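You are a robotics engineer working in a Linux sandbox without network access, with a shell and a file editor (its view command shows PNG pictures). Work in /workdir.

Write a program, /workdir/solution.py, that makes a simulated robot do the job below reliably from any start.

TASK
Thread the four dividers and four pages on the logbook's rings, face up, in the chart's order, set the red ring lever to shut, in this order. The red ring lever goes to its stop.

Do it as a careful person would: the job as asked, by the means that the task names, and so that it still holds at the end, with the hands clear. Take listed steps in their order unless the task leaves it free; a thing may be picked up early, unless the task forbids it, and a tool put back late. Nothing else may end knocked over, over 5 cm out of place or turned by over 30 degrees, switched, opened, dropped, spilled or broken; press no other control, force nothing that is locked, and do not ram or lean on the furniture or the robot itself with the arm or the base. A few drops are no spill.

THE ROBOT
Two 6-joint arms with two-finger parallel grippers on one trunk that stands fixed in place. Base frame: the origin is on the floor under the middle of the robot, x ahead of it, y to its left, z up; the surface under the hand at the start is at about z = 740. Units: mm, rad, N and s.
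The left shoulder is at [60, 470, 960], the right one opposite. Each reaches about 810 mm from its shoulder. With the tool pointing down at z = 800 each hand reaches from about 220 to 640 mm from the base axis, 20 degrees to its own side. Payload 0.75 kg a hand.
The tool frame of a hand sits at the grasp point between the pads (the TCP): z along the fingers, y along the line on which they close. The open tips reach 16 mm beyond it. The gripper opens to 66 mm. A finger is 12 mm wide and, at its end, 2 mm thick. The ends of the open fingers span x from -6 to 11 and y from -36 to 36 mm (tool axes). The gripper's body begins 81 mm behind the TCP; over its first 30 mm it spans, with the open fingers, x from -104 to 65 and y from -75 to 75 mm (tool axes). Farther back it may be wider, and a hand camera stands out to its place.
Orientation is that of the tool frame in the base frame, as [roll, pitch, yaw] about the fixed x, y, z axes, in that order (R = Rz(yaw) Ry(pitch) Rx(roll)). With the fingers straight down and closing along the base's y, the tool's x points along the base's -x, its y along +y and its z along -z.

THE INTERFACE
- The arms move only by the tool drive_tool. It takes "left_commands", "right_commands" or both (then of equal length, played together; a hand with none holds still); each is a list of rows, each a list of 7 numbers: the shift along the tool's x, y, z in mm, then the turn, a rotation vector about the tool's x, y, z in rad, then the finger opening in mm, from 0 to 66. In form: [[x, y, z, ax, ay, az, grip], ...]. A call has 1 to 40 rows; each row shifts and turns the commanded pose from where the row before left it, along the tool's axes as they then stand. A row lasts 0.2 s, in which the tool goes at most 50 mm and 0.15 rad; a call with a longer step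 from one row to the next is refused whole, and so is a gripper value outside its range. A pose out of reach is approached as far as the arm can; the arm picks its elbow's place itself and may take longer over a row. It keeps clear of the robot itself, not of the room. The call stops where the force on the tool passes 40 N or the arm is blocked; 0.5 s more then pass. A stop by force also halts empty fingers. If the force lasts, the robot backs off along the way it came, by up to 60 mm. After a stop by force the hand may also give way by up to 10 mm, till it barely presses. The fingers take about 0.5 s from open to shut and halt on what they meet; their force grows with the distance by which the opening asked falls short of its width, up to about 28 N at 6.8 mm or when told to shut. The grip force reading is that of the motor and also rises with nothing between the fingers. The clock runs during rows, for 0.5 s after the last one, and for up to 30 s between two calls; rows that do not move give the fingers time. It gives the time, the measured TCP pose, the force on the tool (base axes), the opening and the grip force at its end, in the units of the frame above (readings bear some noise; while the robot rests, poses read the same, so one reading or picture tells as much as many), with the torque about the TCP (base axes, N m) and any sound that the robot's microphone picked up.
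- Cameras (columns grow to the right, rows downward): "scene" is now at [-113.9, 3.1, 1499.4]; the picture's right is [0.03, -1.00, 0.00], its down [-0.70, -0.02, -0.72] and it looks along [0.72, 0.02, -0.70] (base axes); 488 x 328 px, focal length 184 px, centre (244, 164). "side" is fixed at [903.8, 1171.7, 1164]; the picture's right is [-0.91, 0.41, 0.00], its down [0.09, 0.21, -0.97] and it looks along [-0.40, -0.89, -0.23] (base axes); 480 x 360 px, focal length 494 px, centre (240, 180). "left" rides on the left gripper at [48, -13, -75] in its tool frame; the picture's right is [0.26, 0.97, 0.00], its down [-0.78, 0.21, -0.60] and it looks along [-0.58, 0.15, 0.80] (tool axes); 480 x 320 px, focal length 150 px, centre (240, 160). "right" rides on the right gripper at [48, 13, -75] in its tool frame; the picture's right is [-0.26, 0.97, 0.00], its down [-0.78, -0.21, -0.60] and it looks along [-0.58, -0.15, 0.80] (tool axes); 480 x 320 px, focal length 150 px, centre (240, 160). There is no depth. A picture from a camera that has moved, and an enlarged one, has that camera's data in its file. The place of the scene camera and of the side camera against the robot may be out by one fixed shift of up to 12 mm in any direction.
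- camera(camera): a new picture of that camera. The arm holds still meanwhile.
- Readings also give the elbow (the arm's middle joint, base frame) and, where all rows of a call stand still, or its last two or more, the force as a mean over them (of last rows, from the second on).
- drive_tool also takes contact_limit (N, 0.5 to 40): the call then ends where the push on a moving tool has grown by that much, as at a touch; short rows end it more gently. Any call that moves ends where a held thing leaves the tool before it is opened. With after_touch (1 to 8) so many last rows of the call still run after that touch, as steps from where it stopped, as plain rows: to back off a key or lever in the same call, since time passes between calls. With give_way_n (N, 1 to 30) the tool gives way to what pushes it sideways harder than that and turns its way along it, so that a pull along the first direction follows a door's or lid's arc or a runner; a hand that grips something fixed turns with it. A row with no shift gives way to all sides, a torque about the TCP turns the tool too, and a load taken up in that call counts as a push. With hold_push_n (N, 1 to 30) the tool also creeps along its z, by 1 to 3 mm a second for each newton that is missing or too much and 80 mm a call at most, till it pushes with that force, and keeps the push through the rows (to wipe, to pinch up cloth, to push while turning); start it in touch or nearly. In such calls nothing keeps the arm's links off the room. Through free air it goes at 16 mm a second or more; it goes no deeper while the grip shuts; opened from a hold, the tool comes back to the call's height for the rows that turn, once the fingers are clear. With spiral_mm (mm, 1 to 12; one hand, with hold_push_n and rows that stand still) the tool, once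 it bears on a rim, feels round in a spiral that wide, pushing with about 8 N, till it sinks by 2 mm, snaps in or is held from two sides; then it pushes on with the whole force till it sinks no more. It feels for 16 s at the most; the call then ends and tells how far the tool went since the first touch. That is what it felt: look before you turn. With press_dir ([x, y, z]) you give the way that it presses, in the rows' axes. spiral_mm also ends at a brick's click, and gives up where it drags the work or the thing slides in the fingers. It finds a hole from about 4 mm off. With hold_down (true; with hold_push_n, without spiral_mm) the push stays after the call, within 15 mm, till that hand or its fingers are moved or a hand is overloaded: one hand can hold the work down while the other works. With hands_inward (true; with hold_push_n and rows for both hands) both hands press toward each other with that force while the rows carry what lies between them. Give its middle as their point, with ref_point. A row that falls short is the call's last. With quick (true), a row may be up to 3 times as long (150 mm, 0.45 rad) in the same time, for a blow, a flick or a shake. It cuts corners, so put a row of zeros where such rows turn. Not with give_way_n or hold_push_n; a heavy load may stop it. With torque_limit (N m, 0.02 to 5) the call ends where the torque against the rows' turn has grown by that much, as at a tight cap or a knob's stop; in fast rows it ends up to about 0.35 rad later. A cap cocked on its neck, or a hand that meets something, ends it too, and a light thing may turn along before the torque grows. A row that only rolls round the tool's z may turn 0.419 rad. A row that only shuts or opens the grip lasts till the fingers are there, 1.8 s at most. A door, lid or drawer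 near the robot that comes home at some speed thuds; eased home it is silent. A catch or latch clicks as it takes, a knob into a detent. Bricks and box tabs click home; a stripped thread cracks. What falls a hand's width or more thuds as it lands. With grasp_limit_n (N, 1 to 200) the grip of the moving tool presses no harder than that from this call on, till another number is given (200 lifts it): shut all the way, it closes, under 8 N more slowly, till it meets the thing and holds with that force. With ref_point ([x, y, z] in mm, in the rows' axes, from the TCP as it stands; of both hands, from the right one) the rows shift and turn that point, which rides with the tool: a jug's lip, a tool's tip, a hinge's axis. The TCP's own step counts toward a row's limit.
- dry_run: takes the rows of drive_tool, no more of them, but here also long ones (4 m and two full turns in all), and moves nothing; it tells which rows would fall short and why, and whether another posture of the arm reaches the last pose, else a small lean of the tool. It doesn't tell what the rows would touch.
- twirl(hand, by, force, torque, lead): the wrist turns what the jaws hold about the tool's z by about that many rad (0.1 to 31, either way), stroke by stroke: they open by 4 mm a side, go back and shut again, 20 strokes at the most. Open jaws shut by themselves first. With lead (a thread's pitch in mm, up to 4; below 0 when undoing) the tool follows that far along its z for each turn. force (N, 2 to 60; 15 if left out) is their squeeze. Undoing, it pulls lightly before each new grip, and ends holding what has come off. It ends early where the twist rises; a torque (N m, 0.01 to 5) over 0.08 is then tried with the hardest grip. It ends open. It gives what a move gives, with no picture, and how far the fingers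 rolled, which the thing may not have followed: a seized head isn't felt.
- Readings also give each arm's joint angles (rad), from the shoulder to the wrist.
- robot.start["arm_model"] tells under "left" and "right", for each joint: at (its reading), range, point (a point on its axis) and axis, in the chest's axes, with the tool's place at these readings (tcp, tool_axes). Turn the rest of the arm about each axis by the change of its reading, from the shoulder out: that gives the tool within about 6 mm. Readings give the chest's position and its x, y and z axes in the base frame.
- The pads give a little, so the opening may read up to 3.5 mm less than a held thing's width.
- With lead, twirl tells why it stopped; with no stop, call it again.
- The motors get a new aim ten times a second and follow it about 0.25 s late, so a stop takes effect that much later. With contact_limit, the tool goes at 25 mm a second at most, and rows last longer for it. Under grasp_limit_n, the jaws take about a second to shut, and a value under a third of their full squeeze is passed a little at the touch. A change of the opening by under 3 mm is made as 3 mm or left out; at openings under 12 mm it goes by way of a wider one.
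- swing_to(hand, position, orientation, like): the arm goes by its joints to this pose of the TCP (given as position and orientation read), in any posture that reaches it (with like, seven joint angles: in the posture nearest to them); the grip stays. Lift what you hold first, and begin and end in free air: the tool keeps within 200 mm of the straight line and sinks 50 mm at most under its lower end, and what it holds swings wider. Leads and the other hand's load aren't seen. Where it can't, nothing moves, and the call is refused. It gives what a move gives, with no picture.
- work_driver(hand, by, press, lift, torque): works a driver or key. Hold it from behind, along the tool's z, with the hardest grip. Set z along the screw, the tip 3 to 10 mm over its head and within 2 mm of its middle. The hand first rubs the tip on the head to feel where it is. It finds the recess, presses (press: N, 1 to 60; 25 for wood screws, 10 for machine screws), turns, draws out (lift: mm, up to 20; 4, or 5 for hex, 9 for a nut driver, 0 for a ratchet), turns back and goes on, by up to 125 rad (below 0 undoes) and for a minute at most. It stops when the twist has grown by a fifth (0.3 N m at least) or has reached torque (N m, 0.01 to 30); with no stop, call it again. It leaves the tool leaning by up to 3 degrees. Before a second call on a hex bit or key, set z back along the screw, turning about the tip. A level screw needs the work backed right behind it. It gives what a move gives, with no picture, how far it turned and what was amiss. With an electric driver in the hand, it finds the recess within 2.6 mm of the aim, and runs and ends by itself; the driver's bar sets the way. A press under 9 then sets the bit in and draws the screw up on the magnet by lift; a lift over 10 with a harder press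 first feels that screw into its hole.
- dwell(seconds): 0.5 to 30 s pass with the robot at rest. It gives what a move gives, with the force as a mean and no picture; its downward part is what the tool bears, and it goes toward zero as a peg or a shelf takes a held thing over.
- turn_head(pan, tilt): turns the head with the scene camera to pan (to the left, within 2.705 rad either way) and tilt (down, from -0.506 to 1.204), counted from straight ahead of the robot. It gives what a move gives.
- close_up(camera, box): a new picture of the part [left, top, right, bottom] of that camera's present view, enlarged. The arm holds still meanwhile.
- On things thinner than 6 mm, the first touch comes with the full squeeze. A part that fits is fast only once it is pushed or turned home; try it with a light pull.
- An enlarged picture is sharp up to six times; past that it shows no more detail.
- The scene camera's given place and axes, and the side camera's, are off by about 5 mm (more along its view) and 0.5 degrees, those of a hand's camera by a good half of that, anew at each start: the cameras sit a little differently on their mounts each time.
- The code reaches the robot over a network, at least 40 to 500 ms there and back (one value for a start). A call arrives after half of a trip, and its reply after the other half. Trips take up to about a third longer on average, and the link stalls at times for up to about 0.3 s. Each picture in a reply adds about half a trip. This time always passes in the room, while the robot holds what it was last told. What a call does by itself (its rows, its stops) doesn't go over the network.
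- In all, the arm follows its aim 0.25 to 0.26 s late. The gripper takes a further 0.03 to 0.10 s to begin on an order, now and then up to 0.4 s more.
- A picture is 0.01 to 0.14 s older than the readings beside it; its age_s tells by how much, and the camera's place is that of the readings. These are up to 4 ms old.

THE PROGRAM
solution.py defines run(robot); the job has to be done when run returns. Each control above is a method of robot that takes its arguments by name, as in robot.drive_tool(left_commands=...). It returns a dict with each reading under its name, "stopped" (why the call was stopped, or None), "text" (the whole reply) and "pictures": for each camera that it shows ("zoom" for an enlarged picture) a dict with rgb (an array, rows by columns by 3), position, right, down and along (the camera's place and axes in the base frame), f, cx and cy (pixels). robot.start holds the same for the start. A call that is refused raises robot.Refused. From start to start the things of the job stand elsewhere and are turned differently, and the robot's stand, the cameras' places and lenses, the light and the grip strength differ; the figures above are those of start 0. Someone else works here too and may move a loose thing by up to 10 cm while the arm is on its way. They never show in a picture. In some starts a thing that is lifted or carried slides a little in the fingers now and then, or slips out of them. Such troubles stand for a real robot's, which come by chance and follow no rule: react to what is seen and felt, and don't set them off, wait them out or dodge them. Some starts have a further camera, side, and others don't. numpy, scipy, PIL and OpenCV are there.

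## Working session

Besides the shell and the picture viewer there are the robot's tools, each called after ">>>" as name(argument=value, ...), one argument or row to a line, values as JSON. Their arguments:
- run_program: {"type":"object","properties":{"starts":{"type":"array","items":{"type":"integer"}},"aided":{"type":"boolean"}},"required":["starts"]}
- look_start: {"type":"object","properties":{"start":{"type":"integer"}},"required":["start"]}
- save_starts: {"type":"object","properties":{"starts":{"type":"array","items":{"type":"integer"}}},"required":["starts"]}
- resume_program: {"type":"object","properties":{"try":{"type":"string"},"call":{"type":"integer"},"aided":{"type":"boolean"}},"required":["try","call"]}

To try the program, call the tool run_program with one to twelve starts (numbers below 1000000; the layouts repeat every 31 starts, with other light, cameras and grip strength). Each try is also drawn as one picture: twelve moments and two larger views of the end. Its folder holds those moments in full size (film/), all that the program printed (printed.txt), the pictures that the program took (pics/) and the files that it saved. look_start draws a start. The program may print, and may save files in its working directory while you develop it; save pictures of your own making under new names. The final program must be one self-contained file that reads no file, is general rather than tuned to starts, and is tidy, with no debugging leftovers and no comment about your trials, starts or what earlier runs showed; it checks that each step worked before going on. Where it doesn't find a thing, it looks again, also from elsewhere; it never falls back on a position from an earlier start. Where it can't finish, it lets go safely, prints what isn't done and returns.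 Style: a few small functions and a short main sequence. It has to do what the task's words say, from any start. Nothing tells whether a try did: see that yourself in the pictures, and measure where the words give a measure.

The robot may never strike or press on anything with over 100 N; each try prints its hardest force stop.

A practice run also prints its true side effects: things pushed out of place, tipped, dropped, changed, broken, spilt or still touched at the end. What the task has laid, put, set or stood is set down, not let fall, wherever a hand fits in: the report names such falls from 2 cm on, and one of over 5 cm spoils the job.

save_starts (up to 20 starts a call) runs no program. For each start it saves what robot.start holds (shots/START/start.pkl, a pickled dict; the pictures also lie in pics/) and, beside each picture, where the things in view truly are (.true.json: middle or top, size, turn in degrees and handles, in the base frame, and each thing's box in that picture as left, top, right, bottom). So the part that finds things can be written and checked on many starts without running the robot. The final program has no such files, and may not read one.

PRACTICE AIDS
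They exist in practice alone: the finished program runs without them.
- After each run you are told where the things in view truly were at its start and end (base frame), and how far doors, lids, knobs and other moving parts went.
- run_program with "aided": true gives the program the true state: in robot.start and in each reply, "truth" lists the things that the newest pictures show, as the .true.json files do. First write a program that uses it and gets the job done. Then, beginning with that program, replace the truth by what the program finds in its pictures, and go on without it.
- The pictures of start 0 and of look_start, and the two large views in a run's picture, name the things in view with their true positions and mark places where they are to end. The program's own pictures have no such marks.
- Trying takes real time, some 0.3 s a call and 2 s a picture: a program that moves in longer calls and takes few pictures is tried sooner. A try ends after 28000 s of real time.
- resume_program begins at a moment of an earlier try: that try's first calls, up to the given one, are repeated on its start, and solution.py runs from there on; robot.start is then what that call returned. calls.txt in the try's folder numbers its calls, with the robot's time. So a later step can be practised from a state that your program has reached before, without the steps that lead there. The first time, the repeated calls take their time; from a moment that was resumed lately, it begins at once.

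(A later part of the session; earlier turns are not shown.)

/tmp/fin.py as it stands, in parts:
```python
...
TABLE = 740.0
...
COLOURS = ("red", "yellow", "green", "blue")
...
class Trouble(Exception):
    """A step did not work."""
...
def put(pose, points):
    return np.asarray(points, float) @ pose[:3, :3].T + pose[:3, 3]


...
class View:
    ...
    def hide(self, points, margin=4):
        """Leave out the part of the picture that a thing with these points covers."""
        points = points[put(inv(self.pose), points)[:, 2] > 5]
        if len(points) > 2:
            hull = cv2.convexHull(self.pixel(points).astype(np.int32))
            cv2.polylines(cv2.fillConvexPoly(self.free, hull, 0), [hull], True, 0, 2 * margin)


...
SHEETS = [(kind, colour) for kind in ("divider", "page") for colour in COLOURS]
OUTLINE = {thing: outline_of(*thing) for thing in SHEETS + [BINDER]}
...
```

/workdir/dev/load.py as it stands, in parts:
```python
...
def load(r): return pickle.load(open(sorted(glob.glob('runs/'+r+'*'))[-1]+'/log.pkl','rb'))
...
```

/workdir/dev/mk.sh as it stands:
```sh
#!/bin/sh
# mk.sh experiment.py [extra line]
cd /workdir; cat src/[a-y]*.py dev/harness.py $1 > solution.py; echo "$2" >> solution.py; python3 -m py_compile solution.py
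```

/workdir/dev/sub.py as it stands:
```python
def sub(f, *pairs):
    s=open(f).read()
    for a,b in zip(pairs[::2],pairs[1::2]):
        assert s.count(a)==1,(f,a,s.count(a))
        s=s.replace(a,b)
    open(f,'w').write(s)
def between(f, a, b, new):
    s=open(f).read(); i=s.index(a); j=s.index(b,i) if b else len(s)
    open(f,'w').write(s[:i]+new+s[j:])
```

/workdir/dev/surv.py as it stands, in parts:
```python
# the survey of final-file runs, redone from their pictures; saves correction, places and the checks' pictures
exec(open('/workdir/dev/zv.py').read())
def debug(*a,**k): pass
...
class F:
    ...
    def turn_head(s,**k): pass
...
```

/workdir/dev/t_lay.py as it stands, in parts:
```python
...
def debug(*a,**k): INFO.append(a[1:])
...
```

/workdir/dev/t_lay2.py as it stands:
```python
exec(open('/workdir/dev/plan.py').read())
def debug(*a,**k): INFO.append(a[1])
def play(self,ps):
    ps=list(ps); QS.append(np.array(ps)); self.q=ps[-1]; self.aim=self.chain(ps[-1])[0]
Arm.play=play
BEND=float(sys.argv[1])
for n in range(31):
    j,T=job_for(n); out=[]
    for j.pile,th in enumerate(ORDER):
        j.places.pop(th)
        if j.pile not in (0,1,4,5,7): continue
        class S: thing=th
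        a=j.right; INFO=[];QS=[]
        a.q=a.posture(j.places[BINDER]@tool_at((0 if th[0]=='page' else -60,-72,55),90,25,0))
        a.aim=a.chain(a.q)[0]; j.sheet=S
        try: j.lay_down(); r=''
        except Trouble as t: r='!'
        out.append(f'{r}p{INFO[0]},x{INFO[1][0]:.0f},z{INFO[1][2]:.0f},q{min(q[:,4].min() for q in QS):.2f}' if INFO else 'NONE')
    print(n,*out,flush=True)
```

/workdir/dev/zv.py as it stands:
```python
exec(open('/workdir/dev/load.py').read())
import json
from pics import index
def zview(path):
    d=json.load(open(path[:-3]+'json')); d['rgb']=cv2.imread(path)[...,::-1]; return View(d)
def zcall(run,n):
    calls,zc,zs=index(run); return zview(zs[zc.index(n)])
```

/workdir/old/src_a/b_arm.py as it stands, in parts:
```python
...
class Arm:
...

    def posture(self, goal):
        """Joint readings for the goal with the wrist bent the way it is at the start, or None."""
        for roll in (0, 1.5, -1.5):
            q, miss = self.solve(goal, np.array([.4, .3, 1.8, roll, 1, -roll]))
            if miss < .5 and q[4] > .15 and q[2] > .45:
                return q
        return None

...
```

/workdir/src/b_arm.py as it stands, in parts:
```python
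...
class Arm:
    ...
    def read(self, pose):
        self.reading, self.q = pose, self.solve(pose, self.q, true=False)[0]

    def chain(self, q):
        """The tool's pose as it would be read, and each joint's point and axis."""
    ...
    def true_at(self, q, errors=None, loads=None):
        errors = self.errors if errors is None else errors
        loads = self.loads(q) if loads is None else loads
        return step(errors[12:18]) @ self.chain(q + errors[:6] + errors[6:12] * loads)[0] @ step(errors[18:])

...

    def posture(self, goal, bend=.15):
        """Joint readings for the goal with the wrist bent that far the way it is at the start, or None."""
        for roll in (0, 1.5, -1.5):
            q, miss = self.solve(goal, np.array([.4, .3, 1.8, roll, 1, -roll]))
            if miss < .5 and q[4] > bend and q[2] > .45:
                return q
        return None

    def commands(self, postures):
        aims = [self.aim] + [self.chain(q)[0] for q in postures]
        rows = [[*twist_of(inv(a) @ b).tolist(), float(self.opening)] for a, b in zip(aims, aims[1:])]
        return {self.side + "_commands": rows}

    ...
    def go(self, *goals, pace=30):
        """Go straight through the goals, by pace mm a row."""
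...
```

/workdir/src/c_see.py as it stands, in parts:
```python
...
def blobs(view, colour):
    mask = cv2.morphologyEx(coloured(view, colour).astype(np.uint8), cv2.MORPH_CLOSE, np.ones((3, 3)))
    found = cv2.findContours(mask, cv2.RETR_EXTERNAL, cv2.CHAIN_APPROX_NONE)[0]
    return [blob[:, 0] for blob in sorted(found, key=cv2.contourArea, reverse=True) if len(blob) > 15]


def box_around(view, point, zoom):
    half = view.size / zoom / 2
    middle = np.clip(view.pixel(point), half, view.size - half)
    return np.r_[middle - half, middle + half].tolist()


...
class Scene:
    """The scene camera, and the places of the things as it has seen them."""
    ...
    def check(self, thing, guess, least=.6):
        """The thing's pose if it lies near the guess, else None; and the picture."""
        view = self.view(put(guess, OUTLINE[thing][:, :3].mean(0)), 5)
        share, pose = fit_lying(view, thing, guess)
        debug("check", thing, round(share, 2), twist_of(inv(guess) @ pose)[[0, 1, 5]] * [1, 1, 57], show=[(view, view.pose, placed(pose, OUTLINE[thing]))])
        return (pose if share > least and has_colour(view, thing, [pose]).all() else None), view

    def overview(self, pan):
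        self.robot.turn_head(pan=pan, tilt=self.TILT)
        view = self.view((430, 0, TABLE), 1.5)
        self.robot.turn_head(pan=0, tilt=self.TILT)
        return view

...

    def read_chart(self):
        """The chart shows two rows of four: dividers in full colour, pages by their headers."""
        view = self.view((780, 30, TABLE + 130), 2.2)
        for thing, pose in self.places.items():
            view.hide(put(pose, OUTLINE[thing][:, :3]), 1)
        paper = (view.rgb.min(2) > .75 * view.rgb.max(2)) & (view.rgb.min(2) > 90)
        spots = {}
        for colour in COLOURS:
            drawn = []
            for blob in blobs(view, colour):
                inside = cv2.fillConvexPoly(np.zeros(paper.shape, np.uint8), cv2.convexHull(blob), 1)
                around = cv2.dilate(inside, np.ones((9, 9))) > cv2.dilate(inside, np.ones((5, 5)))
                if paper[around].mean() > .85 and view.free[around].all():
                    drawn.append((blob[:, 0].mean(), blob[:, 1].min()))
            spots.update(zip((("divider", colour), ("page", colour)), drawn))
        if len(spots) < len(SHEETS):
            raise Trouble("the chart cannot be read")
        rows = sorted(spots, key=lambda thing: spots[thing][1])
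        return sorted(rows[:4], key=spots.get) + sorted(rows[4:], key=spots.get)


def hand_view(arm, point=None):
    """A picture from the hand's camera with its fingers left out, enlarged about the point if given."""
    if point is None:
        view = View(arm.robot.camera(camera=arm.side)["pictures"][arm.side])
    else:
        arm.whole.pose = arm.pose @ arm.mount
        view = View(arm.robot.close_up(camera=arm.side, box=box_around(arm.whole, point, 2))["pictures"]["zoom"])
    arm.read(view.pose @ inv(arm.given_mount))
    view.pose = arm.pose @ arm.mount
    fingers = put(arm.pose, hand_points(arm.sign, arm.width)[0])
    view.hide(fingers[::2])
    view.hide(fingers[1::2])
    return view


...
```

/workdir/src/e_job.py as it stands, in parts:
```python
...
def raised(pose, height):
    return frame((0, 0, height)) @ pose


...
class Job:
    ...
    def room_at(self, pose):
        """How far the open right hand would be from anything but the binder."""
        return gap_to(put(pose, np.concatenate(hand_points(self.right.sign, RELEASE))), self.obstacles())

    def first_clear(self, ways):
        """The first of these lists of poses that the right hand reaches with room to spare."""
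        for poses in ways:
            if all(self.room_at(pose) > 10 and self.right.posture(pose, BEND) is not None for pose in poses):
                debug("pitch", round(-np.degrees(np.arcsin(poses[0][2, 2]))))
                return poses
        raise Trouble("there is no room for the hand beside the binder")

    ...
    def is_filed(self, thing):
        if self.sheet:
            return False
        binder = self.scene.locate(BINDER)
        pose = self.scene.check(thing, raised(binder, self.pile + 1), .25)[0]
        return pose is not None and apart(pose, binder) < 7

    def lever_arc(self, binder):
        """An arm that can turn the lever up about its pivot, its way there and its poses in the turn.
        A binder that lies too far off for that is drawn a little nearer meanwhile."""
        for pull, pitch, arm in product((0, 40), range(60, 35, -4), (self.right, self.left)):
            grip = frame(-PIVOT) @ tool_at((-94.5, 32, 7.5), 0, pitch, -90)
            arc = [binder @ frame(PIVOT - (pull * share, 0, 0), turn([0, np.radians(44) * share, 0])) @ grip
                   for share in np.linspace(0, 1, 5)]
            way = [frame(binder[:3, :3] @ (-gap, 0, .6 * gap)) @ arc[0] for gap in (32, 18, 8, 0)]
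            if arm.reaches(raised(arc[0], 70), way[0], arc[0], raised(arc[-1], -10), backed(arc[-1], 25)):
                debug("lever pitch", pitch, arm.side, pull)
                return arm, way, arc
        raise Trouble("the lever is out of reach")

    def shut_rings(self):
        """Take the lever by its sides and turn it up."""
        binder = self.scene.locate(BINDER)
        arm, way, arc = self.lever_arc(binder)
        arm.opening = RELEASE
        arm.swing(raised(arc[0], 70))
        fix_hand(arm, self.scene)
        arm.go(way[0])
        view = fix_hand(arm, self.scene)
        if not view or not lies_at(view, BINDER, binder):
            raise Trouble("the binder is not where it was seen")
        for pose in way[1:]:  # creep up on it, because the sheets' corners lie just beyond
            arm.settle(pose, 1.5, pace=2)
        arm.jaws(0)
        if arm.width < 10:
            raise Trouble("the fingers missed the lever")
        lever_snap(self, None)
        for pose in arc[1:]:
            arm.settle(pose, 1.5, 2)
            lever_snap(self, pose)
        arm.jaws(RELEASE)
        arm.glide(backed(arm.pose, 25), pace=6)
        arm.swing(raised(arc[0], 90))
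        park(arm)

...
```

```bash
cd /workdir && python3 - <<'EOF'
exec(open('dev/sub.py').read())
sub('src/b_arm.py','''    def posture(self, goal, bend=.15):
        """Joint readings for the goal with the wrist bent that far the way it is at the start, or None."""''',
'''    def posture(self, goal):
        """Joint readings for the goal with the wrist bent the way it is at the start, or None."""''',
'q[4] > bend and','q[4] > .15 and',
'''    def commands(self, postures):''','''    def is_near(self, goal):
        """Whether the arm gets to the goal without rolling its wrist far round."""
        q = self.posture(goal)
        return q is not None and abs(q - self.q).max() < BEND

    def commands(self, postures):''')
sub('src/e_job.py','self.right.posture(pose, BEND) is not None for pose in poses','self.right.is_near(pose) for pose in poses')
sub('dev/t_lay2.py',"a.aim=a.chain(a.q)[0]; j.sheet=S","a.aim=a.chain(a.q)[0]; j.sheet=S; q0=a.q.copy()",
"q{min(q[:,4].min() for q in QS):.2f}'","q{min(q[:,4].min() for q in QS):.2f},d{abs(QS[1]-q0).max():.1f},r{min(j.room_at(a.true_at(q)) for q in QS[1][len(QS[1])//4:]):.0f}'",
"not in (0,1,4,5,7)","not in (0,1,5,7)")
EOF
export OPENBLAS_NUM_THREADS=1 OMP_NUM_THREADS=1
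(timeout 550 python3 dev/t_lay2.py 9 > /tmp/l1.txt 2>&1 & timeout 550 python3 dev/t_lay2.py 1.5 > /tmp/l2.txt 2>&1; wait); grep -E 'd(1\.[3-9]|[2-9])|!|NONE' /tmp/l1.txt; echo; diff /tmp/l1.txt /tmp/l2.txt | grep '^>'
```

```text
7 p51,x-60,z18,q0.57,d0.7,r13 p57,x0,z13,q0.15,d2.0,r4 p48,x-0,z13,q0.38,d0.6,r6 p45,x0,z13,q0.70,d0.5,r12
14 p48,x-60,z13,q0.49,d0.6,r9 p60,x0,z13,q0.17,d2.7,r0 p60,x0,z13,q0.18,d2.6,r1 p39,x-0,z13,q0.66,d0.3,r11
26 p42,x-60,z13,q0.50,d0.4,r9 !p57,x0,z13,q-0.28,d1.1,r9 !p57,x0,z13,q-0.29,d1.1,r9 p39,x0,z13,q0.59,d0.4,r11

> 7 p51,x-60,z18,q0.57,d0.7,r13 p51,x-30,z13,q0.60,d0.6,r7 p48,x-0,z13,q0.38,d0.6,r6 p45,x0,z13,q0.70,d0.5,r12
> 14 p48,x-60,z13,q0.49,d0.6,r9 p48,x-30,z13,q0.52,d0.6,r8 p45,x-30,z13,q0.55,d0.5,r7 p39,x-0,z13,q0.66,d0.3,r11
> 26 p42,x-60,z13,q0.50,d0.4,r9 p54,x-30,z13,q0.46,d1.1,r7 p48,x-30,z13,q0.47,d0.8,r5 p39,x0,z13,q0.59,d0.4,r11
```

```bash
cd /workdir && python3 - <<'EOF'
exec(open('dev/sub.py').read())
sub('src/b_arm.py','< BEND','< 1.5')
sub('src/c_see.py','''def box_around(''','''def chart_spots(view):
    """Where the chart draws the sheets on its paper: dividers in full colour, pages with a header."""
    paper = view.rgb.min(2) > np.maximum(.68 * view.rgb.max(2), .35 * np.percentile(view.rgb, 99))
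    spots = {}
    for colour in COLOURS:
        drawn = []
        for blob in blobs(view, colour):
            inside = cv2.fillConvexPoly(np.zeros(paper.shape, np.uint8), cv2.convexHull(blob), 1)
            around = cv2.dilate(inside, np.ones((9, 9))) > cv2.dilate(inside, np.ones((5, 5)))
            if paper[around].mean() > .75 and view.free[around].all():
                drawn.append((blob[:, 0].mean(), blob[:, 1].min()))
        spots.update(zip((("divider", colour), ("page", colour)), drawn))
    return spots


def box_around(''',
'''    def overview(self, pan):
        self.robot.turn_head(pan=pan, tilt=self.TILT)
        view = self.view((430, 0, TABLE), 1.5)''','''    def overview(self, pan, point=(430, 0, TABLE), zoom=1.5):
        self.robot.turn_head(pan=pan, tilt=self.TILT)
        view = self.view(point, zoom)''',
'share > least and','share >= least and')
between('src/c_see.py','    def read_chart(self):','\n\ndef hand_view','''    def read_chart(self):
        """The sheets as the chart behind the binder shows them, in two rows of four."""
        for pan in (0, .2, -.2):
            view = self.overview(pan, (780, 30, TABLE + 130), 2.2)
            for thing, pose in self.places.items():
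                view.hide(put(pose, OUTLINE[thing][:, :3]), 1)
            spots = chart_spots(view)
            if len(spots) == len(SHEETS):
                rows = sorted(spots, key=lambda thing: spots[thing][1])
                return sorted(rows[:4], key=spots.get) + sorted(rows[4:], key=spots.get)
        raise Trouble("the chart cannot be read")
''')
sub('src/e_job.py','''        pose = self.scene.check(thing, raised(binder, self.pile + 1), .25)[0]
''','''        pose = self.scene.check(thing, raised(binder, self.pile + 1), 0)[0]  # a wavy page's edges fit badly
''',
'for gap in (32, 18, 8, 0)','for gap in (27, 17, 8, 0)',
'arm.go(way[0])','arm.go(raised(arc[0], 35))',
'for pose in way[1:]:  # creep','for pose in way:  # creep')
EOF
cat > dev/t_chart.py <<'EOF'
exec(open('/workdir/dev/zv.py').read())
np.set_printoptions(precision=2)
ORDER=[(k,c) for c in ('blue','green','yellow','red') for k in ('divider','page')]
rng=np.random.default_rng(1); bad=0; tot=0
for f in sorted(glob.glob('cases/surv_*.pkl')):
    corr,places,chart=pickle.load(open(f,'rb')); S=Scene.__new__(Scene); S.places=places; res=''
    for gain,cast,blur,noise in [(1,0,0,0),(.7,0,0,0),(.55,0,0,0),(1.3,0,0,0),(1,0,.9,0),(1,0,0,4)]+[(rng.uniform(.75,1.2),.04,rng.uniform(0,.6),2) for _ in range(10)]:
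        v=zview(chart); v.pose=v.pose@corr; im=v.rgb*gain*(1+rng.uniform(-cast,cast,3))
        if blur: im=cv2.GaussianBlur(im,(0,0),blur)
        v.rgb=np.clip(im+rng.normal(size=im.shape)*noise,0,255).astype(np.float32); S.overview=lambda *a:v
        try: res+='.' if S.read_chart()==ORDER else 'W'
        except Trouble: res+='n'
    v=zview(chart); v.pose=v.pose@corr
    for th,p in places.items(): v.hide(put(p,OUTLINE[th][:,:3]),1)
    x,y=chart_spots(v)['divider','green']; print(f[20:-4],res,np.median(v.rgb[y:y+30,int(x)+12:int(x)+25].reshape(-1,3),0).round(),end=' | ')
EOF
OPENBLAS_NUM_THREADS=1 python3 dev/t_chart.py
```

```text
187723 ................ [173. 164. 152.] | 193057 ................ [207. 206. 190.] | 459136 ................ [163. 160. 146.] | 459670 ................ [185. 175. 163.] | 473181 ................ [196. 189. 169.] | 516011 ................ [209. 194. 168.] | 568766 ................ [228. 224. 205.] | 596812 ................ [168. 168. 161.] | 793710 ................ [222. 220. 216.] | 868737 ................ [168. 164. 153.] | 870553 ................ [169. 170. 155.] | 879570 ................ [195. 178. 157.] | 202174 ................ [171. 171. 163.] | 350418 ................ [176. 170. 156.] | 362138 ................ [171. 168. 157.] | 36875 ................ [187. 186. 171.] | 383169 ................ [190. 188. 173.] | 569693 ................ [162. 152. 148.] | 572926 ................ [213. 205. 192.] | 587269 ................ [168. 168. 158.] | 613582 ................ [173. 166. 156.] | 701590 ................ [181. 172. 164.] | 731159 ................ [147. 141. 128.] | 777041 ................ [217. 207. 185.] | 
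```

```bash
cd /workdir && cat > dev/e19.py <<'EOF'
SNAP = False
def lever_snap(job, goal): pass
_read = Scene.read_chart
def read_chart(self):
    order = _read(self)
    for pan in (.2, -.2):
        self.overview = lambda p, *a: Scene.overview(self, pan, *a)
        try: debug('chart', pan, _read(self) == order)
        except Trouble: debug('chart', pan, 'unread')
        del self.overview
    return order
Scene.read_chart = read_chart
exp = main_run
EOF
sh dev/mk.sh dev/e19.py
```

```text
(no output)
```

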